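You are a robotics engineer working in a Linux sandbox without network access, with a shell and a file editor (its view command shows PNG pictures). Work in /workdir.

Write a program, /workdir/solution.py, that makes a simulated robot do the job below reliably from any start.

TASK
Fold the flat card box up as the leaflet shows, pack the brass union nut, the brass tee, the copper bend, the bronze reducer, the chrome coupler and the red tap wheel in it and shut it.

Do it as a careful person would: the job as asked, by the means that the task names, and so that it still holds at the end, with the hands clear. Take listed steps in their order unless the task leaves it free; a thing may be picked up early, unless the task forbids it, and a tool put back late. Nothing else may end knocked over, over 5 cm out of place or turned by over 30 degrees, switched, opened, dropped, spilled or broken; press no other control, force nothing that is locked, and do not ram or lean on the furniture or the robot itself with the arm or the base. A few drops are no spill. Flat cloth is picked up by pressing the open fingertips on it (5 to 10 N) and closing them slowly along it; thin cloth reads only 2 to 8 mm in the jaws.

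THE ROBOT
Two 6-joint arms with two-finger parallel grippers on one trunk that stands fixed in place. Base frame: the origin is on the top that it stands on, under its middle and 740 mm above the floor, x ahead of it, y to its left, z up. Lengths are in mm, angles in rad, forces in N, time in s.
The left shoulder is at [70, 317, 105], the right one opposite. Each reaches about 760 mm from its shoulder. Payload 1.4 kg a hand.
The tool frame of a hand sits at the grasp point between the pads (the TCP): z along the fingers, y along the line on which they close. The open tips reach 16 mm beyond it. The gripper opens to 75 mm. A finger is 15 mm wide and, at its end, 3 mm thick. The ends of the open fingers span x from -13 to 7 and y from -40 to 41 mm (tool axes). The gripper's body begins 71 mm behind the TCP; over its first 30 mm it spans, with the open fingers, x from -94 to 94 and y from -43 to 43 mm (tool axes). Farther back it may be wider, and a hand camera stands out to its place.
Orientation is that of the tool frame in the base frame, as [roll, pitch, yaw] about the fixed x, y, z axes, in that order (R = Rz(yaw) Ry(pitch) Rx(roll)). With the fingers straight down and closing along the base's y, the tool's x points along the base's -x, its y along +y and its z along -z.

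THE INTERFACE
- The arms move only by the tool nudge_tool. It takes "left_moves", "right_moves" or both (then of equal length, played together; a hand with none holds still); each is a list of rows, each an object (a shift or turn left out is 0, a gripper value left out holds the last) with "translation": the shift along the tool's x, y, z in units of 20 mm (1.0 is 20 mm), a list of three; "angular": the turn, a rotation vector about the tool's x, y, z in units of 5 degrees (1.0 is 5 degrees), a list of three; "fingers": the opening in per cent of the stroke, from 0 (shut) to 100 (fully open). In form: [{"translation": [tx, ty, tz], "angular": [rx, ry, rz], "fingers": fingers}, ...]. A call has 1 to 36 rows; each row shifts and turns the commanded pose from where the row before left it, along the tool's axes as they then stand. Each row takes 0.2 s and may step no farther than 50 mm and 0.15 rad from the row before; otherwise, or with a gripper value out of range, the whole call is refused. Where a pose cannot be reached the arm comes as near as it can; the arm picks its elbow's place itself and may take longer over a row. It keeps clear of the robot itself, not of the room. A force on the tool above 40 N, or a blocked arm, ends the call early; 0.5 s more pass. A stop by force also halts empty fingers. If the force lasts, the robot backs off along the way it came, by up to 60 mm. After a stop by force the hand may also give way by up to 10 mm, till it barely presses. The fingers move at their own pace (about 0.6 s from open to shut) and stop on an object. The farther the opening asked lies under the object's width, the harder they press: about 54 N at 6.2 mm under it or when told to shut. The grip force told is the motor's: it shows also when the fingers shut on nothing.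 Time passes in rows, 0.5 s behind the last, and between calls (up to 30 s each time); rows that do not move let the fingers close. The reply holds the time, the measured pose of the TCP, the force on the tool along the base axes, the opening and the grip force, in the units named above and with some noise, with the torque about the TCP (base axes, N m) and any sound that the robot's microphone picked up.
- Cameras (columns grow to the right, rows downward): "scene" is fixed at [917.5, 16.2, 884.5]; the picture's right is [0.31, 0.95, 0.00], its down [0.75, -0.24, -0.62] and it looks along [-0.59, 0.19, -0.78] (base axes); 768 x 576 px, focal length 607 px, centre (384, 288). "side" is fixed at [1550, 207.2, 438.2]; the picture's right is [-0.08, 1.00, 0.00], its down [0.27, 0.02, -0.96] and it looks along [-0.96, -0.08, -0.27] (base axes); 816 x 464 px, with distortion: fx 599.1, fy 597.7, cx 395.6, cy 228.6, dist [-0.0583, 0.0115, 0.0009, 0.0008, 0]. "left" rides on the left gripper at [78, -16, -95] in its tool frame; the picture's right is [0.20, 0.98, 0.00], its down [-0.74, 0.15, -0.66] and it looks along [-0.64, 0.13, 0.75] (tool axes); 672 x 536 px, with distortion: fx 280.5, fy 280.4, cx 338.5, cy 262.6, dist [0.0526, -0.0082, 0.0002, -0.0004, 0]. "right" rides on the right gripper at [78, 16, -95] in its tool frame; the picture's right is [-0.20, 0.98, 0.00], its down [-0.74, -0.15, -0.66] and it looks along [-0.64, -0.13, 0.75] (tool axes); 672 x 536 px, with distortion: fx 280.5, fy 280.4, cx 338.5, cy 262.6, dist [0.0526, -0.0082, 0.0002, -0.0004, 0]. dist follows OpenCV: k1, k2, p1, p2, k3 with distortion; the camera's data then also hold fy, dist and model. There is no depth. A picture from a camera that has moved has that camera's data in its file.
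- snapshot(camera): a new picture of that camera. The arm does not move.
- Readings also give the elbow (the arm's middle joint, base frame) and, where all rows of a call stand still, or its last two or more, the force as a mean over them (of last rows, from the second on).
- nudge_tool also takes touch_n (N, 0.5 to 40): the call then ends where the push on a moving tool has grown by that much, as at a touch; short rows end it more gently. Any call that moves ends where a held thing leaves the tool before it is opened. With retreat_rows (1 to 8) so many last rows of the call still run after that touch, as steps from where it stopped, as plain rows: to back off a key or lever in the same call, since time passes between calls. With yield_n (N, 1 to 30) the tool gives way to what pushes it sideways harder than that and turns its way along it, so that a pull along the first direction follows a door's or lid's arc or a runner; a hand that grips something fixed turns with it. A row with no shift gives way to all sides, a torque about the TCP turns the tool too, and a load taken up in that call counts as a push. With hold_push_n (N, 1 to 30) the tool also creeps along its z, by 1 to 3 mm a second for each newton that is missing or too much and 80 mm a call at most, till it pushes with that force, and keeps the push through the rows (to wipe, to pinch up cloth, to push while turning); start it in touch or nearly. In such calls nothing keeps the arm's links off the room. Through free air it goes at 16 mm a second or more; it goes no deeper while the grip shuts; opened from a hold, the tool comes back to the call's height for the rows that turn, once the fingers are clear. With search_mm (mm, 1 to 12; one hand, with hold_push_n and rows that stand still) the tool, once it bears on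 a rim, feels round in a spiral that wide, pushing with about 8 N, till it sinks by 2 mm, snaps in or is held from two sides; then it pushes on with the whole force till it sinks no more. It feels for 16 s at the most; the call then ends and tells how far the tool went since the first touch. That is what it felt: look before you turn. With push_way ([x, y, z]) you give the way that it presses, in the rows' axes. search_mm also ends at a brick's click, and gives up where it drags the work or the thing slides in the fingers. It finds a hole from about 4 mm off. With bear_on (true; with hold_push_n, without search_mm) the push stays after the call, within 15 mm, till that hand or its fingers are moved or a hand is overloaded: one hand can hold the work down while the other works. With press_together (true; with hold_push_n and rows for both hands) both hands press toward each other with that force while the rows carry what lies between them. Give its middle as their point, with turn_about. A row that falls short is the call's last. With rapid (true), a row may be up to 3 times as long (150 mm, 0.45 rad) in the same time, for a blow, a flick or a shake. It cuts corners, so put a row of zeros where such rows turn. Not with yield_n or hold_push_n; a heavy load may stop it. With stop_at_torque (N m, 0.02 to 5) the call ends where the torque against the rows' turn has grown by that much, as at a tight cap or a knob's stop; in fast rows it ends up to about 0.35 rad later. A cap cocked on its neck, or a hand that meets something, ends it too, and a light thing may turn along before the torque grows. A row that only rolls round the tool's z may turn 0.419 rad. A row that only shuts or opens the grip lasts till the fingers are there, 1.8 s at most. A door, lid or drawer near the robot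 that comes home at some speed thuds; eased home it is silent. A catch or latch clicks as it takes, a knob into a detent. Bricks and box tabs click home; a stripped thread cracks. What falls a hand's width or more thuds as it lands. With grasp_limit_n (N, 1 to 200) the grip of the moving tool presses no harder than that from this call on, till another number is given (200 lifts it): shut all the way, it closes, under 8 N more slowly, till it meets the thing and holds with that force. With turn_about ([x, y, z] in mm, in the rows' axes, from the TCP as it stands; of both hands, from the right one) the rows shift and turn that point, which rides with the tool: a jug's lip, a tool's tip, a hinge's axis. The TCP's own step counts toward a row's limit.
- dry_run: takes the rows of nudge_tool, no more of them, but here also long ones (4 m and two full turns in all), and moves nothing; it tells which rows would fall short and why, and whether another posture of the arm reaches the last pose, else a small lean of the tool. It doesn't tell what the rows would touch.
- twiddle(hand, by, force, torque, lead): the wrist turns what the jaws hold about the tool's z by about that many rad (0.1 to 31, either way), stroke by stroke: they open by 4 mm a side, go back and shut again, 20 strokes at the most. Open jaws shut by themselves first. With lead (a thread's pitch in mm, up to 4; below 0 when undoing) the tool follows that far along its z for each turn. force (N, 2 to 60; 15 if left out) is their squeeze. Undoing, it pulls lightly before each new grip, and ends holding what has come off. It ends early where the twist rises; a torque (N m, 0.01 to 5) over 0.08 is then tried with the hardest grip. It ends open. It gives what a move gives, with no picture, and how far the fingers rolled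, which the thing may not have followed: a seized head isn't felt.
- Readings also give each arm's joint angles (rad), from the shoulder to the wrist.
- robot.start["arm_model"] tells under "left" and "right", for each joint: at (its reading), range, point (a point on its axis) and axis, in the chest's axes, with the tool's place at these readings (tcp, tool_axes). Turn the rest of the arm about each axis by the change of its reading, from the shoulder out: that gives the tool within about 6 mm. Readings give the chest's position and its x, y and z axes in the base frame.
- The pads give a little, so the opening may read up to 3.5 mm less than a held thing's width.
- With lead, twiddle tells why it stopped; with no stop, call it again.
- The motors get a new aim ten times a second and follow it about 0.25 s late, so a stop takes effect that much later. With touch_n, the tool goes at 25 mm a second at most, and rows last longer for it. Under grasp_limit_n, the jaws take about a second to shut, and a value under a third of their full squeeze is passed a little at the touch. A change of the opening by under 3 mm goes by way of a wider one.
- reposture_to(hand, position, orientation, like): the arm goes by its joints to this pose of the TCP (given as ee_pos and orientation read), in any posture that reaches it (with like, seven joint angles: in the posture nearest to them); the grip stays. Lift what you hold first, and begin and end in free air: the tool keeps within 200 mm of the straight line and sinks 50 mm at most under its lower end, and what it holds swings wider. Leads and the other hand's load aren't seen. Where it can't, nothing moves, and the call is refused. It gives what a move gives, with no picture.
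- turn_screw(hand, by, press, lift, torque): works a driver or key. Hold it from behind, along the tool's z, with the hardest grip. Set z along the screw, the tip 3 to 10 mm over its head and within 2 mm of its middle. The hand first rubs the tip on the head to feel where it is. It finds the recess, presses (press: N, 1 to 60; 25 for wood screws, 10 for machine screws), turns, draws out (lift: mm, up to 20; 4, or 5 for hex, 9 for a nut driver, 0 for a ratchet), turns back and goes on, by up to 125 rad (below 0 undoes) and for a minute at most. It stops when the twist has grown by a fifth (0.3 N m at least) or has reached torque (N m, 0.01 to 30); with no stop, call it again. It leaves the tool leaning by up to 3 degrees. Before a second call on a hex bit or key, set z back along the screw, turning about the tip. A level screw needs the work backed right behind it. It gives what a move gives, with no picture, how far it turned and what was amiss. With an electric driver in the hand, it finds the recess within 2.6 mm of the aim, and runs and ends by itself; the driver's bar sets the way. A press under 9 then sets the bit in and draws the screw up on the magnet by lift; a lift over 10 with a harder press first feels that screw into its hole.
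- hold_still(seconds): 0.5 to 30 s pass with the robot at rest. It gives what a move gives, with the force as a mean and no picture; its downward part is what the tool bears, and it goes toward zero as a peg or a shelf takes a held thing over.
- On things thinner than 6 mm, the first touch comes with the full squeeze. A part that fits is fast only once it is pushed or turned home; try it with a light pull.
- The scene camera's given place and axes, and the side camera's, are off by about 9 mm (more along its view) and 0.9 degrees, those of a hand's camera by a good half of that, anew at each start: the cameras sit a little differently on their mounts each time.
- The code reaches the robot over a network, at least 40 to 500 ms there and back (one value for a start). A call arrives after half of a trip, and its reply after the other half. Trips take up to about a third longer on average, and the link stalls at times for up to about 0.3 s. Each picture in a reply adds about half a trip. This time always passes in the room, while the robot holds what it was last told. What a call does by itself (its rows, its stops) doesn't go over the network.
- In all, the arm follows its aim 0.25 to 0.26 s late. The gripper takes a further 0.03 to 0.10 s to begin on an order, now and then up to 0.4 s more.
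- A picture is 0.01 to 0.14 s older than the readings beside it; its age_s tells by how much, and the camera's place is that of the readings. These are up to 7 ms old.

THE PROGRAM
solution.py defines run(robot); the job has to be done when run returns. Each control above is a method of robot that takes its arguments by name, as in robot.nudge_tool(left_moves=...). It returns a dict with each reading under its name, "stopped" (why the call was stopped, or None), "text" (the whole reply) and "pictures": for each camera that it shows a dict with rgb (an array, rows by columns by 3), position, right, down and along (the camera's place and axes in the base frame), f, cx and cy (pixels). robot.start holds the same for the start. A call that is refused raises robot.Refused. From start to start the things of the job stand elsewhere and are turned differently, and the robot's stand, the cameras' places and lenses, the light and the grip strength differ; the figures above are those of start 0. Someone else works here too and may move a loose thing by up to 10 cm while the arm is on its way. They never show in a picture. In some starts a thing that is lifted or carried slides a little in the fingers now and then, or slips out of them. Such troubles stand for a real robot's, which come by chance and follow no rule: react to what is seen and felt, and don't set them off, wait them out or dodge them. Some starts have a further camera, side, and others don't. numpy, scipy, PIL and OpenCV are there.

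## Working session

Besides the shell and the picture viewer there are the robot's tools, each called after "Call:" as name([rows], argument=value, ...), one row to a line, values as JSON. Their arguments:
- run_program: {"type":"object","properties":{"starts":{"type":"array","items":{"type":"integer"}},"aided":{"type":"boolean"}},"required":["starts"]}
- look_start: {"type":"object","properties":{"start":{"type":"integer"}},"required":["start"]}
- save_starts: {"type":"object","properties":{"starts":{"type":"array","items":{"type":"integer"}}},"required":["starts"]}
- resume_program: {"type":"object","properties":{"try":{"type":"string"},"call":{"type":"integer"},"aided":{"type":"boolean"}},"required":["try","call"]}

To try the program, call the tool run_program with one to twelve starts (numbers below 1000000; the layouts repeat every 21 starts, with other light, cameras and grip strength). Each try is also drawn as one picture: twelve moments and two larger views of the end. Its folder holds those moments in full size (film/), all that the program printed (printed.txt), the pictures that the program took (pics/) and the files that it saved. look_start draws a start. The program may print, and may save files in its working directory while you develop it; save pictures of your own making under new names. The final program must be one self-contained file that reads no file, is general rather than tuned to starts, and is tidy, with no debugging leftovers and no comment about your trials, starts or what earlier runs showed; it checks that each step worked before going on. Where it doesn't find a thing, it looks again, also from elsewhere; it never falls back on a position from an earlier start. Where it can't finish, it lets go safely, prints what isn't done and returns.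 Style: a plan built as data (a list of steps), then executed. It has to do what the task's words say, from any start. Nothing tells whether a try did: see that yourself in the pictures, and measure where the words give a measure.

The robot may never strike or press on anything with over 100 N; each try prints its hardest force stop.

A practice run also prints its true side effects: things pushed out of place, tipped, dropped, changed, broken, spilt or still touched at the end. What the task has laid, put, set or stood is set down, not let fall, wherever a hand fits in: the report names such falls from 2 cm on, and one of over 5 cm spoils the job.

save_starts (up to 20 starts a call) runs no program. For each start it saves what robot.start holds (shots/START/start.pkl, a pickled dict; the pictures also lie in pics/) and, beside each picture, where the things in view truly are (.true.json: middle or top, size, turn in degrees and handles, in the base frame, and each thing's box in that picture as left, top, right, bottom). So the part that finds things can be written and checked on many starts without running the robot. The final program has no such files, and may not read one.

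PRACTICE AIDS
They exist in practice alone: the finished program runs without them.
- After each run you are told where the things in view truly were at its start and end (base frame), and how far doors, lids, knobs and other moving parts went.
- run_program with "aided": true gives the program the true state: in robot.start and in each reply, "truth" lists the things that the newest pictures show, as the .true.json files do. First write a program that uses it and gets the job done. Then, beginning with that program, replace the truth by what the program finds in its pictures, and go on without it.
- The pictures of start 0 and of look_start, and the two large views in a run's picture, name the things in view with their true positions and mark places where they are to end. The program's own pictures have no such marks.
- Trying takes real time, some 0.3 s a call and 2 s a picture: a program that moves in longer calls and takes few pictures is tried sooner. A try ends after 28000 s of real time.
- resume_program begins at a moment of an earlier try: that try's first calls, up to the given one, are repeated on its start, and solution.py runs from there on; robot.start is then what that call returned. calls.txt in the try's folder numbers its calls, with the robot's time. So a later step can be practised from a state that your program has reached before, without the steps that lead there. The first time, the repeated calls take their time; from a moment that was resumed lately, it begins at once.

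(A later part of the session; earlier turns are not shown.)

```bash
cd /workdir && ls && wc -l src/*.py && cat src/a_core.py src/b_box.py
```

```text
__pycache__
a1.py
boxm.py
build.py
col.py
dev.py
dry.py
e1.py
e2.py
e3.py
ed.py
ex.py
ex_good.py
fit0.py
fit1.py
geo.py
mont.py
mot.py
mot2.py
off.py
off2.py
pics
prog.py
res.py
res_at.py
runs
s1.py
s2.py
s3.py
s4.py
s5.py
s6.py
s7.py
s8.py
shots
show.py
showt.py
solution.py
src
start0
t.py
t2.py
t3.py
t4.py
t5.py
t6.py
t7.py
v
  272 src/a_core.py
  117 src/b_box.py
  226 src/c_sight.py
  168 src/e_rig.py
  137 src/f_blank.py
   59 src/g_look.py
  224 src/h_walls.py
  133 src/i_lid.py
   49 src/l_shut.py
   49 src/y_plan.py
 1434 total
"""Fold a flat mailer box, pack six fittings in it and shut it.

Lengths are in mm, forces in N and angles in degrees, except for joint angles.
The pose of a hand is that of the point between the very ends of its fingers.
The box frame lies under the middle of the box's floor: x to its right, y to its lid, z up.
The table frame lies on the table's edge: x along it, y inward.
"""
import math
import re
from collections import namedtuple
from contextlib import suppress
from operator import itemgetter

import cv2
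import numpy as np
from numpy.linalg import inv, norm
from scipy.optimize import least_squares
from scipy.spatial.distance import cdist
from scipy.spatial.transform import Rotation

HANDS = ("left", "right")
OTHER = {"left": "right", "right": "left"}
UP = np.array([0, 0, 1.0])


class Failed(Exception):
    """A step did not work."""


# ---------------------------------------------------------------- geometry

def sin(degrees):
    return np.sin(np.radians(degrees))


def cos(degrees):
    return np.cos(np.radians(degrees))


def unit(v):
    v = np.asarray(v, float)
    return v / np.maximum(norm(v, axis=-1, keepdims=True), 1e-9)


def compass(way):
    return np.array([cos(way), sin(way), 0.0])


def bearing(v):
    return math.degrees(math.atan2(v[1], v[0]))


def wrap(angle, period=360):
    return (angle + period / 2) % period - period / 2


def rotation(vector):
    return cv2.Rodrigues(np.asarray(vector, float))[0]


def rotation_vector(R):
    w = np.array([R[2, 1] - R[1, 2], R[0, 2] - R[2, 0], R[1, 0] - R[0, 1]]) / 2
    c = (np.trace(R) - 1) / 2
    if norm(w) < 1e-6:
        return w if c > 0 else cv2.Rodrigues(np.ascontiguousarray(R))[0].ravel()
    return unit(w) * math.atan2(norm(w), c)


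def turn(axis, degrees):
    return rotation(np.eye(3)["xyz".index(axis)] * math.radians(degrees))


def pose(position=(0, 0, 0), R=np.eye(3)):
    T = np.eye(4)
    T[:3, :3], T[:3, 3] = R, position
    return T


def shift(x=0, y=0, z=0):
    return pose([x, y, z])


def planar(x, y, yaw):
    return pose([x, y, 0], turn("z", yaw))


def yaw_of(T):
    return bearing(T[:3, 0])


def about(point, R):
    return pose(np.asarray(point) - R @ point, R)


def small_motion(x):
    """The pose for a shift in mm and a rotation vector in degrees."""
    return pose(x[:3], rotation(np.radians(x[3:])))


def apply(T, points):
    return np.asarray(points, float) @ T[:3, :3].T + T[:3, 3]


def blend(A, B, t):
    R = rotation(rotation_vector(B[:3, :3] @ A[:3, :3].T) * t) @ A[:3, :3]
    return pose(A[:3, 3] * (1 - t) + B[:3, 3] * t, R)


def strides(A, B, step, angle):
    """How many strides of that length and that angle (rad) lie between two poses."""
    return max(norm(A[:3, 3] - B[:3, 3]) / step, norm(rotation_vector(A[:3, :3].T @ B[:3, :3])) / angle)


def upright(heading, pitch=0):
    """Fingers down, the camera looking along heading, the tips ahead of the wrist by pitch."""
    return turn("z", heading) @ turn("y", -pitch) @ np.diag([-1.0, 1, -1])


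def leaning(heading, way, amount):
    """As upright, but with the fingers pointing toward the compass direction way by amount."""
    return rotation(math.radians(amount) * compass(way - 90)) @ upright(heading)


def pointing(z, x):
    """The fingers point along z, and the camera's side faces x as nearly as it can."""
    z = unit(z)
    x = unit(x - z * np.dot(x, z))
    return np.c_[x, np.cross(z, x), z]


# ---------------------------------------------------------------- the arms

TIP = shift(z=16)
JOINTS = [0, 1, 3, 4, 5, 6]
STIFFNESS = np.array([80, 80, 80, 10, 10, 10.0])                # N m per rad
STICTION = np.radians([0.36, 0.8, 0.8, 0.5, 0.4, 0.45])         # how far a joint trails its aim
LINK_MASS = np.array([1.4, 1.0, 0.45, 0.4, 0.7])
FINGER_BALLS = np.array([(-2, 2, -3, 7), (-5, 3, -13, 11), (-11, 5, -26, 16), (-20, 7, -44, 25), (-30, 9, -64, 34.0)])
HAND_BALLS = np.array([(x, y, -95, 36.0) for x in (-20, -70) for y in (-20, 20)]
                      + [(-44, 0, -140, 36), (-44, 0, -190, 38)])

# An arm's errors: joint offsets, sag per N m of weight, its foot's shift and tilt, its camera's shift and turn.
ERROR_MEAN = np.r_[np.zeros(6), 0, 0.08, 0.3, 0.45, 0.8, 0.4, np.zeros(11)]
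ERROR_SPREAD = np.r_[[2.5] * 6, 0.01, 0.08, 0.2, 0.3, 0.5, 0.5, 8, 8, 4, 0.4, 0.4, 3, 3, 6, [0.5] * 3]


def reading(reply, hand):
    roll, pitch, yaw = np.degrees(reply[hand + "_orientation"])
    return pose(reply[hand + "_ee_pos"], turn("z", yaw) @ turn("y", pitch) @ turn("x", roll))


def camera_pose(picture):
    u, _, v = np.linalg.svd(np.array([picture["right"], picture["down"], picture["along"]], float).T)
    return pose(picture["position"], u @ v)


class Arm:
    """Kinematics of one arm, its measured errors, and what its soft joints were last told."""

    def __init__(self, name, start):
        model, chest = start["arm_model"][name], np.array(start["chest position"])
        self.name = name
        self.zero = np.array(model["at"])[JOINTS]
        self.axes = unit(np.array(model["axis"])[JOINTS])
        self.points = np.array(model["point"])[JOINTS] + chest
        self.limits = np.array(model["range"])[JOINTS]
        u, _, v = np.linalg.svd(np.array(model["tool_axes"]).T)
        self.tool = pose(np.array(model["tcp"]) + chest, u @ v)
        self.mount = inv(reading(start, name) @ TIP) @ camera_pose(start["pictures"][name])
        self.foot = self.points[0] * [1, 1, 0]
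        self.errors = ERROR_MEAN.copy()
        self.told = self.tool.copy()
        self.goal, self.push, self.drag = self.zero.copy(), np.zeros(3), np.zeros(6)

    def chain(self, q):
        """The TCP as the motors reckon it, and the joints' axes and places."""
        T, axes, points = np.eye(4), np.empty((6, 3)), np.empty((6, 3))
        for i, angle in enumerate(q - self.zero):
            axes[i], points[i] = T[:3, :3] @ self.axes[i], apply(T, self.points[i])
            T = T @ about(self.points[i], rotation(self.axes[i] * angle))
        return T @ self.tool, axes, points

    def weight_torque(self, q):
        T, axes, p = self.chain(q)
        centres = np.vstack([(p[1:4] + p[2:5]) / 2, p[5], apply(T, [-40, 0, -90])])
        borne = LINK_MASS * (np.arange(1, 6) >= np.arange(6)[:, None])
        lever = ((centres - p[:, None]) * borne[..., None]).sum(1)
        return 9.81e-3 * (lever[:, 0] * axes[:, 1] - lever[:, 1] * axes[:, 0])

    def true_chain(self, q, errors=None):
        e = self.errors if errors is None else errors
        T, axes, points = self.chain(q + np.radians(e[:6] + e[6:12] * self.weight_torque(q)))
        return small_motion(np.r_[e[12:17], 0]) @ T @ TIP, axes, points + e[12:15]

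    def tip(self, q, errors=None):
        return self.true_chain(q, errors)[0]

    def true_mount(self, errors=None):
        return self.mount @ small_motion((self.errors if errors is None else errors)[17:])

    def balls(self, q, width):
        """Balls (x, y, z, radius) that cover the arm and its hand; the last one is the camera."""
        T, axes, p = self.true_chain(q)
        finger = FINGER_BALLS + [0, width / 2, 0, 0]
        hand = np.vstack([finger, finger * [1, -1, 1, 1], HAND_BALLS, [*self.mount[:3, 3] - [0, 0, 8], 24]])
        hand[:, :3] = apply(T, hand[:, :3])
        forearm = p[3] + 0.97 * rotation(0.24 * axes[2]) @ (p[2] - p[3])
        motor = axes[4] if self.name == "left" else -axes[4]
        links = np.vstack([np.linspace(p[0], p[1], 2), np.linspace(p[1], p[2], 7),
                           np.linspace(forearm, p[3], 7), np.linspace(p[3], p[4], 2), p[4] + 55 * motor])
        return np.vstack([np.c_[links, np.full(len(links), 38)], hand])

    def ideal_joints(self, T):
        wrist = apply(T, [-44, 0, -182.2]) - self.points[0]
        azimuth = math.atan2(wrist[1], wrist[0])
        R = rotation([0, 0, -azimuth]) @ T[:3, :3]
        pitch, side = math.atan2(R[0, 2], R[2, 2]) % (2 * np.pi), math.asin(np.clip(R[1, 2], -1, 1))
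        x = math.hypot(wrist[0], wrist[1]) - 20 - 74 * math.sin(pitch)
        z = wrist[2] - 40.9 - 74 * math.cos(pitch)
        upper, lower = 264, 252.3
        bend = math.acos(np.clip((x * x + z * z - upper ** 2 - lower ** 2) / (2 * upper * lower), -1, 1))
        shoulder = math.atan2(x, z) - math.atan2(lower * math.sin(bend), upper + lower * math.cos(bend))
        elbow = bend + 0.2402
        R = rotation([side, 0, 0]) @ rotation([0, -pitch, 0]) @ R
        k = 1 if self.name == "right" else -1
        return np.array([k * azimuth, shoulder, elbow, pitch - shoulder - elbow,
                         np.pi / 2 - k * side, k * math.atan2(R[1, 0], R[0, 0])])

    def solve(self, T):
        """Joints for a pose, and by how much they miss it; the hand tilts outward where it must."""
        low, high = self.limits[:, 0] + 0.03, self.limits[:, 1] - 0.03
        across = compass(bearing(T[:3, 3] - self.foot) - 90)
        for tilt in np.arange(0, 45, 0.5):
            aim = pose(T[:3, 3], rotation(across * math.radians(tilt)) @ T[:3, :3])
            q = self.ideal_joints(aim)
            if q[3] > high[3] + 0.15 or q[2] < 0.3:
                continue
            for _ in range(4):
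                q = self.ideal_joints(aim @ inv(self.tip(q)) @ self.chain(q)[0] @ TIP)
            if q[3] <= high[3] - 0.02 and q[2] > 0.55:
                break
        q = np.clip(q, low, high)
        return q, strides(self.tip(q), T, 1, math.radians(1))

    def swing(self, start, end):
        """Even steps from one set of joints to another, each short enough for a row."""
        places = [self.chain(q)[0] for q in np.linspace(start, end, 5)]
        n = math.ceil(4 * max(strides(A, B, 42, 0.13) for A, B in zip(places, places[1:])))
        return list(np.linspace(start, end, max(n, 1) + 1)[1:])

    def force_for(self, q, distance):
        """The push that would shift the free fingertips by that vector."""
        T, axes, points = self.true_chain(q)
        levers = np.cross(axes, T[:3, 3] - points)
        return np.linalg.solve(levers.T @ (levers / STIFFNESS[:, None]) / 1000, distance)

    def mind(self, q):
        """Where friction has left a free joint off its aim, pull it the way that it has to go."""
        if not self.push.any():
            self.drag = np.where(abs(self.goal - q) > STICTION / 2, np.sign(self.goal - q), self.drag)

    def row(self, q, push):
        """The row that brings the joints to q while the fingertips push with that force."""
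        T, axes, points = self.true_chain(q)
        self.drag = np.clip(self.drag + (q - self.goal) / math.radians(0.15), -1, 1)
        self.goal, self.push = q, push
        torque = np.cross(axes, T[:3, 3] - points) @ push / 1000
        move = inv(self.told) @ self.chain(q + self.drag * STICTION + torque / STIFFNESS)[0]
        move = blend(np.eye(4), move, 1 / max(1, strides(np.eye(4), move, 49, 0.148)))
        self.told = self.told @ move
        return {"translation": (move[:3, 3] / 20).tolist(),
                "angular": (np.degrees(rotation_vector(move[:3, :3])) / 5).tolist()}
# ---------------------------------------------------------------- the box

CARD = 3.0
Panel = namedtuple("Panel", "parent hinge axis outline")


def mirrored(outline):
    return [(-x, y) for x, y in outline[::-1]]


def whole(right_half):
    return right_half + mirrored(right_half)


def pair(name, parent, hinge, axis, outline):
    """A panel on the right and its mirror image on the left."""
    return {"right " + name: Panel(parent.replace("*", "right"), hinge, axis, outline),
            "left " + name: Panel(parent.replace("*", "left"), (-hinge[0], hinge[1]),
                                  (axis[0], -axis[1]), mirrored(outline))}


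PANELS = {
    "floor": Panel(None, None, None, whole([(96.5, -69.2), (96.5, 68.9)])),
    **pair("side", "floor", (96.5, 0), (0, -1), [(96.5, -66.5), (141.6, -66.5), (141.6, 66.5), (96.5, 66.5)]),
    **pair("front ear", "* side", (0, -65.8), (-1, 0),
           [(99.8, -65.8), (99.8, -123.4), (129.5, -123.4), (139.4, -104), (139.4, -65.8)]),
    **pair("back ear", "* side", (0, 65.8), (1, 0),
           [(100, 65.8), (139.9, 65.8), (139.9, 100), (130, 118.8), (100, 118.8)]),
    "front wall": Panel("floor", (0, -69.2), (-1, 0), whole([(97.5, -114.3), (97.5, -69.2)])),
    "wall top": Panel("front wall", (0, -114.3), (-1, 0), whole([(96.5, -121), (96.5, -114.3)])),
    "inner wall": Panel("wall top", (0, -121), (-1, 0), whole(
        [(36, -162.4), (36, -165.4), (70, -165.4), (70, -162.4), (90.5, -162.4), (93.5, -121)])),
    "back wall": Panel("floor", (0, 68.9), (1, 0), whole([(96.7, 68.9), (96.7, 113.9)])),
    "lid": Panel("back wall", (0, 113.9), (1, 0), whole([(91.8, 113.9), (91.8, 241.9)])),
    **pair("wing", "lid", (91.8, 0), (0, -1),
           [(91.8, 119), (98, 121), (109, 130), (122, 146), (129.5, 161), (129.5, 221), (93.5, 236), (91.8, 236)]),
    "flap": Panel("lid", (0, 241.9), (1, 0), whole([(87, 241.9), (77.5, 280)])),
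}
SLOT = [(34.7, -63.9), (34.7, -59.5), (71.5, -59.5), (71.5, -63.9)]


def panel_poses(angles):
    """Where each panel lies in the box frame when the creases are folded by these angles."""
    poses = {}
    for name, panel in PANELS.items():
        poses[name] = np.eye(4)
        if panel.parent:
            R = rotation(math.radians(angles.get(name, 0)) * np.array([*panel.axis, 0.0]))
            poses[name] = poses[panel.parent] @ about([*panel.hinge, CARD / 2], R)
    return poses


def carried_by(name):
    """A panel and all that hang on it."""
    return [name] + [n for child, p in PANELS.items() if p.parent == name for n in carried_by(child)]


def within(outline, points):
    a = np.array(outline, float)
    b = np.roll(a, -1, 0)
    x, y = points[:, :1], points[:, 1:2]
    spans = (a[:, 1] > y) != (b[:, 1] > y)
    slope = (b[:, 0] - a[:, 0]) / np.where(b[:, 1] == a[:, 1], 1, b[:, 1] - a[:, 1])
    return (spans & (x < a[:, 0] + (y - a[:, 1]) * slope)).sum(1) % 2 == 1


def rim_of(name, spacing=4):
    """Points along a panel's rim, the way along it with the card on the left, and the crease each lies on."""
    points, along = [], []
    for outline in [PANELS[name].outline] + ([SLOT, mirrored(SLOT)] if name == "floor" else []):
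        for a, b in zip(np.array(outline), np.roll(outline, -1, 0)):
            n = int(norm(b - a) / spacing + 0.3)
            points += [[*(a + (b - a) * (i + 0.5) / n), CARD / 2] for i in range(n)]
            along += [unit([*(b - a), 0])] * n
    points, along = np.array(points), np.array(along)
    crease = np.full(len(points), "", object)
    for other, panel in PANELS.items():
        if name == panel.parent or other == PANELS[name].parent:
            crease[within(panel.outline, points + np.cross(along, UP))] = other if name == panel.parent else name
    return points, along, crease


RIMS = {name: rim_of(name) for name in PANELS}


def card_points(angles):
    """Points all over the card, in the box frame."""
    return np.vstack([apply(T, RIMS[name][0][::3] * k + RIMS[name][0].mean(0) * (1 - k))
                      for name, T in panel_poses(angles).items() for k in ((1, 0.7, 0.4) if name == "lid" else (1,))])


def behind_card(points, eye, poses):
    """Which points the panels at these poses hide from the eye."""
    hidden = np.zeros(len(points), bool)
    for name, T in poses.items():
        local = apply(inv(T), np.vstack([eye, points])) - [0, 0, CARD / 2]
        a, b = local[0], local[1:]
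        beyond = np.flatnonzero(b[:, 2] * np.sign(a[2]) < -0.5)
        crossing = a + (b[beyond] - a) * (a[2] / (a[2] - b[beyond, 2:]))
        hidden[beyond] |= within(PANELS[name].outline, crossing)
    return hidden


def visible_edges(view, frame, angles, panels=PANELS):
    """Those panels' edges that the view shows: points, ways along them, and which lie level on top."""
    poses, eye = panel_poses(angles), apply(inv(frame), view.pose[:3, 3])
    found = []
    for name in panels:
        points, along, crease = RIMS[name]
        T = poses[name]
        face = apply(T, points + UP * math.copysign(CARD / 2, apply(inv(T), eye)[2] - CARD / 2))
        keep = np.array([not c or c in panels and abs(angles.get(c, 0)) > 35 for c in crease])
        keep &= ~behind_card(face, eye, {n: P for n, P in poses.items() if n != name})
        found.append((face[keep], along[keep] @ T[:3, :3].T, (crease[keep] == "") & (T[2, 2] > 0.95)))
    points, along, level = (np.concatenate(part) for part in zip(*found))
    keep = view.shows(apply(frame, points))
    return points[keep], along[keep], level[keep]
```

```bash
cd /workdir && cat src/c_sight.py
```

```text
# ---------------------------------------------------------------- seeing the box

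class View:
    """A picture, the pose of its camera, and balls that cover the robot at that moment."""

    def __init__(self, picture, camera, balls):
        self.pose, self.balls = camera, balls
        self.rgb = np.asarray(picture["rgb"], np.float32)
        self.focal = np.array([picture["f"], picture.get("fy", picture["f"])])
        self.centre = np.array([picture["cx"], picture["cy"]])
        self.lens = picture.get("dist", np.zeros(5))
        self.cardness = np.log(np.maximum(self.rgb @ np.float32([0.5, 0.5, -0.5]), 0) + 20)
        self.warmth = cv2.GaussianBlur(np.log((self.rgb[..., 0] + 8) / (self.rgb[..., 2] + 8)), (0, 0), 1)
        self.slopes = {}

    def pixels(self, points, camera=None):
        camera = self.pose if camera is None else camera
        c = (points - camera[:3, 3]) @ camera[:3, :3]
        depth = np.maximum(c[..., 2], 1e-3)
        x, y = c[..., 0] / depth, c[..., 1] / depth
        k1, k2, p1, p2, k3 = self.lens
        r = np.minimum(x * x + y * y, 3)
        bent = [x * k + 2 * p1 * x * y + p2 * (r + 2 * x * x), y * k + 2 * p2 * x * y + p1 * (r + 2 * y * y)]
        return np.stack(bent, -1) * self.focal + self.centre

    def shows(self, points):
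        pixels = self.pixels(points)
        framed = ((pixels > 3) & (pixels < np.array(self.rgb.shape[1::-1]) - 4)).all(-1)
        rays, centres = points - self.pose[:3, 3], self.balls[:, :3] - self.pose[:3, 3]
        length = norm(rays, axis=-1, keepdims=True)
        onward = (rays / length) @ centres.T
        nearest = np.clip(onward, 0, length)
        miss = (centres ** 2).sum(1) - 2 * nearest * onward + nearest ** 2
        return framed & (miss > self.balls[:, 3] ** 2).all(-1)

    def slope(self, blur):
        """The gradient of cardness, scaled so that a step reads alike at every blur."""
        if blur not in self.slopes:
            smooth = cv2.GaussianBlur(self.cardness, (0, 0), blur)
            self.slopes[blur] = np.dstack(np.gradient(smooth)[::-1]) * np.float32(2.5 * math.hypot(blur, 1))
        return self.slopes[blur]

    def edge_response(self, points, along, level, tolerance):
        """From -1 to 1: how well the picture shows an edge within so many mm of each point."""
        scale = self.focal[0] / np.median(norm(points[0] - self.pose[:3, 3], axis=-1))
        at = self.pixels(points)
        way = unit(self.pixels(points + along) - at)
        g = sample(self.slope(2 ** max(round(math.log2(tolerance * scale)), 0)), at)
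        inward = g[..., 0] * way[..., 1] - g[..., 1] * way[..., 0]
        return (np.where(level, inward, abs(inward)) - abs((g * way).sum(-1))) / (norm(g, axis=-1) + 0.2)


def sample(image, pixels):
    return cv2.remap(image, pixels.astype(np.float32), None, cv2.INTER_LINEAR)


def grid(*axes):
    return np.stack(np.meshgrid(*axes, indexing="ij"), -1).reshape(-1, len(axes))


def placed(points, moves):
    """The points once for each move (x, y, yaw)."""
    c, s = cos(moves[:, 2:]), sin(moves[:, 2:])
    x, y, z = points.T
    return np.stack([c * x - s * y + moves[:, :1], s * x + c * y + moves[:, 1:2], z + 0 * c], -1)


def find_box(views, frame, angles, reach, twist, panels=PANELS, finest=0.4):
    """The box frame near the given one that fits the views best, and how well it fits (0 to 1)."""
    step, quality = max(reach / 8, 2.0), 0
    while step >= finest:
        turns = max(math.ceil(twist / step * 3), 1)
        shifts = np.arange(-reach, reach + 0.01, step)
        moves = grid(shifts, shifts, np.linspace(-twist, twist, 2 * turns + 1))
        score, count = np.zeros(len(moves)), 0
        for view in views:
            points, along, level = visible_edges(view, frame, angles, panels)
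            if len(points) < 20:
                continue
            every = slice(None, None, max(int(step / 3), 1))
            points, along, level = points[every], along[every], level[every]
            count += len(points)
            for i in range(0, len(moves), 2000):
                part = moves[i:i + 2000]
                score[i:i + 2000] += view.edge_response(
                    apply(frame, placed(points, part)), placed(along, part * [0, 0, 1]) @ frame[:3, :3].T,
                    level, step * 0.6).sum(1)
        if not count:
            return frame, 0
        frame, quality = frame @ planar(*moves[score.argmax()]), score.max() / count
        reach, twist, step = step * 1.5, step / 2, step / 2
    return frame, quality


def search_box(view, centre, angles):
    """As find_box, for a box that may be turned any way and lie far from that point."""
    guesses = [find_box([view], planar(*centre[:2], yaw), angles, 150, 15, finest=8) for yaw in range(0, 360, 30)]
    guesses.sort(key=lambda guess: -guess[1])
    return max((find_box([view], frame, angles, 16, 4) for frame, _ in guesses[:3]), key=lambda guess: guess[1])


def find_angle(views, frame, angles, name, low, high):
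    """The angle of a crease that fits the views best, and how well it fits (0 to 1)."""
    trials, scores, counts = np.arange(low, high + 0.1, 2.0), [], []
    for angle in trials:
        response = []
        for view in views:
            points, along, level = visible_edges(view, frame, {**angles, name: angle}, carried_by(name))
            if len(points):
                near = apply(frame, points + 1.2 * np.vstack([np.eye(3), -np.eye(3)])[:, None])
                response += [*view.edge_response(near, along @ frame[:3, :3].T, level, 0.7).max(0)]
        scores.append(np.sum(response))
        counts.append(len(response))
    scores, counts = np.array(scores), np.array(counts)
    usual = np.median(scores / np.maximum(counts, 1))
    best = np.argmax((scores - usual * counts) / np.sqrt(counts + 10))
    return trials[best], scores[best] / (counts[best] + 5)


def rough_camera(view, frame):
    """Where the camera stood, seen from the flat blank, by ever narrower rounds of random trials."""
    eye = apply(inv(frame), view.pose[:3, 3])
    points, along, level = (part[::2] for part in visible_edges(view, frame, {}))
    random, mean, spread = np.random.default_rng(0), np.zeros(6), np.diag([15, 15, 6, 2.5, 2.5, 3.0]) ** 2
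    for tolerance in np.geomspace(9, 1.2, 12):
        moves = random.multivariate_normal(mean, spread, 1200)
        turns = Rotation.from_rotvec(moves[:, 3:], degrees=True).as_matrix().transpose(0, 2, 1)
        moved = (points - eye) @ turns + eye + moves[:, None, :3]
        score = view.edge_response(apply(frame, moved), along @ turns @ frame[:3, :3].T, level, tolerance).mean(1)
        best = moves[np.argsort(-score)[:50]]
        mean, spread = best.mean(0), np.cov(best.T) * 1.5
    return inv(frame @ shift(*mean[:3]) @ about(eye, rotation(np.radians(mean[3:])))) @ view.pose


def find_camera(view, frame):
    """As rough_camera, but to a fraction of a pixel; None if the blank does not show as it should."""
    if len(visible_edges(view, frame, {})[0]) < 80:
        return None
    camera = rough_camera(view, frame)
    points, along, _ = visible_edges(view, view.pose @ inv(camera), {})
    brightness = cv2.GaussianBlur(view.rgb[..., :2].mean(2) + 25, (0, 0), 0.7)
    for reach in (6, 4, 3, 3):
        at = view.pixels(points, camera)
        outward = unit(view.pixels(points + along, camera) - at)[:, ::-1] * [-1, 1]
        offsets = np.arange(-reach - 1, reach + 1.1, 0.5)
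        profile = sample(brightness, at[:, None] + outward[:, None] * offsets[:, None])
        fall = (profile[:, :-2] - profile[:, 2:]) / (profile.max(1, keepdims=True) + 1)
        k = fall[:, 1:-1].argmax(1) + 1
        a, b, c = (fall[np.arange(len(k)), k + i] for i in (-1, 0, 1))
        edge = at + outward * (offsets[k + 1] + np.clip((a - c) / (a - 2 * b + c - 1e-9) / 4, -0.5, 0.5))[:, None]

        def misses(x):
            return ((view.pixels(points, camera @ small_motion(x)) - edge) * outward).sum(1)[b > 0.05]

        x = least_squares(lambda x: np.r_[misses(x), x * 0.05], np.zeros(6), loss="cauchy", f_scale=reach / 6).x
        fitting = (abs(misses(x)) < 1).sum()
        camera = camera @ small_motion(x)
    return camera if fitting > max(60, 0.6 * len(points)) else None


FINGERTIPS = np.array([(6, -39.5, 0), (6, 39.5, 0)])


def find_fingertips(arm, views):
    """The pixels of the two open fingertips, which stay dark while the card passes behind them."""
    cardness = np.max([cv2.GaussianBlur(np.exp(view.cardness), (0, 0), 0.7) for view in views], 0)
    tips = []
    for x, y in views[0].pixels(FINGERTIPS, arm.mount).astype(int):
        window = cardness[y - 40:y + 50, x - 40:x + 40]
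        threshold = (np.median(window[:30]) + np.percentile(window[-15:], 10)) / 2
        _, labels, stats, _ = cv2.connectedComponentsWithStats((window < threshold).astype(np.uint8))
        finger = 1 + stats[1:, cv2.CC_STAT_AREA].argmax()
        top = stats[finger, cv2.CC_STAT_TOP]
        tips.append([x - 40 + np.nonzero(labels[top:top + 2] == finger)[1].mean(), y - 40.5 + top])
    return np.array(tips)


Sighting = namedtuple("Sighting", "hand joints view camera placement")


def fit_arms(arms, sightings, placements):
    """Both arms' errors and the blank's placements that fit the sightings best, and each sighting's miss."""
    views = {hand: [s.view for s in sightings if s.hand == hand] for hand in HANDS}
    tips = {hand: find_fingertips(arms[hand], views[hand]) for hand in HANDS}
    sightings = [s for s in sightings if s.camera is not None]

    def unpack(x):
        errors = dict(zip(HANDS, ERROR_MEAN + x[:46].reshape(2, -1) * ERROR_SPREAD))
        return errors, [T @ planar(*move) for T, move in zip(placements, x[46:].reshape(-1, 3))]

    def misses(errors, frames):
        for s in sightings:
            arm, e = arms[s.hand], errors[s.hand]
            miss = inv(arm.tip(s.joints, e)) @ frames[s.placement] @ s.camera @ inv(arm.true_mount(e))
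            yield np.r_[miss[:3, 3], np.degrees(rotation_vector(miss[:3, :3])) * 2.5]

    def residuals(x):
        errors, frames = unpack(x)
        off = [views[h][0].pixels(FINGERTIPS, arms[h].true_mount(errors[h])) - tips[h] for h in HANDS]
        return np.r_[np.ravel(list(misses(errors, frames))) / 0.7, np.ravel(off) / 1.5, x[:46], x[46:] / 100]

    errors, frames = unpack(least_squares(residuals, np.zeros(46 + 3 * len(placements)), method="lm", ftol=1e-3).x)
    return errors, frames, [norm(miss) for miss in misses(errors, frames)]


def find_table(views, centre, foot):
    """The table frame, from the line ahead where the warm wood ends; its origin lies abreast of foot."""
    way, distance = 0, 200
    for ways, distances, gap in ((np.arange(-100, 101, 2.0), np.arange(-200, 160, 4.0), 9),
                                 (np.arange(-3, 3.1, 0.2), np.arange(-12, 12.1, 0.5), 2.5)):
        lines = grid(way + ways, distance + distances)
        outward = np.c_[cos(lines[:, 0]), sin(lines[:, 0])]
        moves = np.c_[centre[:2] + lines[:, 1:] * outward, lines[:, 0]]
        spots = [placed(grid([side], np.linspace(-280, 280, 24), [0]), moves) for side in (-gap, gap)]
        score = np.zeros(len(lines))
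        for view in views:
            shown = view.shows(spots[0]) & view.shows(spots[1])
            step = np.subtract(*(sample(view.warmth, view.pixels(p)) for p in spots))
            above = outward @ (view.pose[:2, 3] - centre[:2]) < lines[:, 1]
            score += (np.clip(step, -0.15, 0.15) * shown).sum(1) * above
        way, distance = lines[score.argmax()]
    if score.max() < 1:
        raise Failed("the table's edge is not to be seen")
    table = planar(*(centre + distance * compass(way))[:2], way + 90)
    return table @ shift(x=apply(inv(table), foot)[0])
```

```bash
cd /workdir && cat src/e_rig.py src/g_look.py
```

```text
# ---------------------------------------------------------------- moving

NO_PUSH = np.zeros(3)
FULL_SQUEEZE = 200
FARTHEST_BACK = -0.6        # a shoulder that leans back more swings the elbow out behind the robot
TRUNK = np.array([(0, 0, 15, 55), (0, 0, 45, 55), (0, 0, 90, 42)] + [(-0.4 * t, 0, 90 + t, 28) for t in range(30, 400, 30)])


def gap(balls, others):
    return (cdist(balls[:, :3], others[:, :3]) - balls[:, 3:] - others[:, 3]).min()


class Rig:
    """The two arms and what is known of the box. Poses and pushes are given in the box frame."""

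    def __init__(self, robot):
        self.robot, self.reply, self.sounds = robot, robot.start, ""
        self.arms = {hand: Arm(hand, robot.start) for hand in HANDS}
        self.scene = camera_pose(robot.start["pictures"]["scene"])
        self.box, self.table, self.angles = np.eye(4), None, {}
        self.sightings, self.placements, self.fittings = [], [], {}
        self.holder, self.pinching, self.carrying = None, False, False

    def joints(self, hand):
        return np.array(self.reply[hand + "_joint angles"])[JOINTS]

    def width(self, hand):
        return self.reply[hand + "_gripper_width"]

    def at(self, hand):
        return inv(self.box) @ self.arms[hand].tip(self.joints(hand))

    def aim(self, hand):
        return inv(self.box) @ self.arms[hand].tip(self.arms[hand].goal)

    def balls(self, hand):
        return self.arms[hand].balls(self.joints(hand), self.width(hand))

    def call(self, tool, **arguments):
        reply = getattr(self.robot, tool)(**arguments)
        self.sounds += " ".join(re.findall(r"heard:.*", reply["text"]))
        if tool != "snapshot":
            self.reply = reply
        return reply

    def wait(self, seconds):
        self.call("hold_still", seconds=seconds)

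    def view(self, camera):
        picture = self.call("snapshot", camera=camera)["pictures"][camera]
        balls = np.vstack([TRUNK] + [self.balls(hand)[:-1 if hand == camera else None] for hand in HANDS])
        if camera == "scene":
            return View(picture, self.scene, balls)
        arm = self.arms[camera]
        creep = inv(reading(self.reply, camera) @ TIP @ arm.mount) @ camera_pose(picture)
        return View(picture, arm.tip(self.joints(camera)) @ arm.true_mount() @ creep, balls)

    def resync(self):
        """After a stop the commanded poses are not known; command each arm to where it is."""
        for hand, arm in self.arms.items():
            arm.told = reading(self.reply, hand)
            with suppress(self.robot.Refused):
                self.call("reposture_to", hand=hand, position=self.reply[hand + "_ee_pos"],
                          orientation=self.reply[hand + "_orientation"], like=self.reply[hand + "_joint angles"])

    def play(self, paths, widths, squeeze=None):
        """Run lists of (joints, push) together; a width is an opening or a pair (from, to)."""
        count, done = max(map(len, paths.values()), default=0), 0
        for hand in paths:
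            self.arms[hand].mind(self.joints(hand))
        while done < count:
            moves = {"grasp_limit_n": squeeze} if squeeze else {}
            for hand, path in paths.items():
                moves[hand + "_moves"] = rows = []
                for i in range(done, min(done + 36, count)):
                    rows.append(self.arms[hand].row(*path[min(i, len(path) - 1)]))
                    if hand in widths:
                        rows[-1]["fingers"] = float(np.interp(i + 1, [0, count], np.resize(widths[hand], 2))) / 0.75
            try:
                text, stop = itemgetter("text", "stopped")(self.call("nudge_tool", **moves))
            except self.robot.Refused as refusal:
                text = stop = str(refusal)
            if not stop and "out of reach" not in text:
                done += 36
                continue
            self.resync()
            if "left the tool" not in text or self.carrying:
                for hand, arm in self.arms.items():
                    arm.goal, arm.push = self.joints(hand), NO_PUSH
                raise Failed(stop or "an arm could not reach its pose")
            self.play({hand: [(arm.goal, arm.push)] * 3 for hand, arm in self.arms.items() if hand not in paths}, {})
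            row = re.search(r"row (\d+)", text)
            done += (int(row[1]) if row else len(rows)) - 1
            count = max(count, done + 3)

    def move(self, step=30, angle=0.1, grip=None, squeeze=None, **ways):
        """Move hands together in straight lines, each through a list of poses or (pose, push)."""
        lines = {}
        for hand, way in ways.items():
            way = [p if isinstance(p, tuple) else (p, NO_PUSH) for p in (way if isinstance(way, list) else [way])]
            lines[hand] = [(self.box @ self.aim(hand), self.arms[hand].push)]
            lines[hand] += [(self.box @ T, self.box[:3, :3] @ push) for T, push in way]
        paths = {hand: [] for hand in ways}
        for k in range(1, max(map(len, lines.values()))):
            legs = {hand: (line[min(k, len(line)) - 1], line[min(k, len(line) - 1)]) for hand, line in lines.items()}
            n = max(math.ceil(strides(A, B, step, angle) + norm(g - f) / 3 - 1e-6) for (A, f), (B, g) in legs.values())
            for hand, ((A, f), (B, g)) in legs.items():
                for t in np.linspace(0, 1, max(n, 1) + 1)[1:]:
                    paths[hand].append((self.arms[hand].solve(blend(A, B, t))[0], f + (g - f) * t))
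        self.play(paths, grip or {}, squeeze)

    def follow(self, hand, stages, step, most):
        """Move through (pose, push) stages, and make up with so many newtons at most for what the hand lags."""
        arm, R, extra = self.arms[hand], self.box[:3, :3], np.zeros(3)
        for T, push in stages:
            self.move(step=step, **{hand: (T, push + extra)})
            lag = (T - self.at(hand))[:3, 3]
            if norm(lag) > 22:
                raise Failed(f"the {hand} hand is stuck")
            extra = extra + 0.7 * arm.force_for(arm.goal, R @ lag) @ R
            extra *= most / max(norm(extra), most)

    def grip(self, hand, width):
        self.play({hand: [(self.arms[hand].goal, self.arms[hand].push)]}, {hand: width})

    def robot_gap(self, hand, balls):
        """The least room between an arm's balls and the trunk, the other arm or its own upper arm."""
        own = np.vstack([[*self.arms[hand].foot + 40 * UP, 45], balls[:9] + [0, 0, 0, 5]])
        return min(gap(balls, TRUNK), gap(balls, self.balls(OTHER[hand])) - 15, gap(balls[19:], own))

    def crowding(self, hand, path, width):
        """How much a path of the joints crowds the robot, the box and the table; 0 if it is clear."""
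        card = np.pad(apply(self.box, card_points(self.angles)), [(0, 0), (0, 1)])
        total = 0
        for q in path:
            balls = self.arms[hand].balls(q, width)
            gaps = [self.robot_gap(hand, balls), gap(balls, card)]
            if self.table is not None:
                _, inland, height = apply(inv(self.table), balls[19:, :3]).T
                gaps.append((np.hypot(np.minimum(inland, 0), np.maximum(height, 0)) - balls[19:, 3]).min() - 10)
            gaps.append(20 + 250 * (q[1] - FARTHEST_BACK))
            total += sum(max(20 - room, 0) ** 2 for room in gaps)
        return total

    def travel(self, hand, goal, width):
        """Swing a hand by its joints to a pose, by the way that keeps clearest of everything."""
        arm = self.arms[hand]
        start, end = arm.tip(arm.goal), self.box @ goal
        routes = [[]] + [[shift(z=up) @ start, shift(z=max(start[2, 3] + up - end[2, 3], 30)) @ end] for up in (40, 90)]
        routes += [[shift(z=up) @ start] for up in (40, 90)] + [[shift(z=up) @ end] for up in (50, 110)]
        routes += [[start @ shift(z=-50), end @ shift(z=-50)]]
        routes += [[pose([*start[:2, 3], high], start[:3, :3]), pose([*end[:2, 3], high], end[:3, :3])]
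                   for high in (130, 180)]
        best = None
        for route in routes:
            path = [arm.goal]
            for T in route + [end]:
                path += arm.swing(path[-1], arm.solve(T)[0])
            crowding = self.crowding(hand, path[1:-1], max(width, self.width(hand)) if len(path) < 6 else width)
            if best is None or crowding + 15 * len(path) < best[0]:
                best = crowding + 15 * len(path), path
            if crowding < 20:
                break
        self.play({hand: [(q, NO_PUSH) for q in best[1][1:]]}, {hand: width})

    def lift_off(self, hand, height=60):
        """Ease a hand's push and take it straight up."""
        self.move(**{hand: [self.aim(hand), shift(z=height) @ self.aim(hand)]})
# ---------------------------------------------------------------- keeping track of the box

PINCH = pose([-20, -65.8, 12], upright(0))
WALLS = ("floor", "left side", "right side", "front wall", "left back ear", "right back ear")
LOOKOUTS = {
    "left flank": ("right", pose([-150, 0, 95], upright(0, 15))),
    "left corner": ("right", pose([-160, -90, 85], upright(25, 15))),
    "right flank": ("left", pose([150, 0, 95], upright(-175, 15))),
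    "right corner": ("left", pose([170, 110, 110], upright(-130, 15))),
    "by the lid": ("left", pose([190, 190, 150], upright(-165, 25))),
}


def firm_panels(angles):
    """The panels whose places are sure: those that still lie flat, and the walls once they are locked."""
    locked = angles.get("inner wall", 0) > 80
    return [name for name, T in panel_poses(angles).items() if np.allclose(T, np.eye(4)) or locked and name in WALLS]


def locate(rig, views):
    """Correct the box frame by these views; where it does not fit well, the box is searched for farther off."""
    firm = firm_panels(rig.angles)
    frame, quality = find_box(views, rig.box, rig.angles, 6, 2, firm)
    if quality < 0.35:
        moved, better = find_box(views, rig.box, rig.angles, 40 if rig.holder else 112, 20, firm)
        if better > quality + 0.08:
            frame, quality = moved, better
    if quality > 0.15:
        rig.box = frame
    if rig.pinching:
        jaws = rig.at("right")
        rig.box = rig.box @ planar(*jaws[:2, 3], wrap(yaw_of(jaws), 180)) @ shift(-jaws[0, 3], -PINCH[1, 3])
    return quality > 0.15


def look_from(rig, place):
    """A view by a camera where it is, or from a lookout if there is room for the hand."""
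    if place in LOOKOUTS:
        place, goal = LOOKOUTS[place]
        if rig.crowding(place, [rig.arms[place].solve(rig.box @ goal)[0]], rig.width(place)) < 100:
            rig.travel(place, goal, rig.width(place))
    return rig.view(place)


def creases_stand(rig, places, creases):
    """Whether each crease, given as (least, usual, most) angle, shows within its bounds."""
    rig.angles.update({name: usual for name, (_, usual, _) in creases.items()})
    views = []
    for place in places:
        views.append(look_from(rig, place))
        good = locate(rig, views)
        for name, (least, _, most) in creases.items():
            angle, quality = find_angle(views, rig.box, rig.angles, name, 0, 130)
            if quality > 0.2:
                rig.angles[name] = angle
            good &= quality > 0.2 and least <= angle <= most
        if good:
            return True
    return False
```

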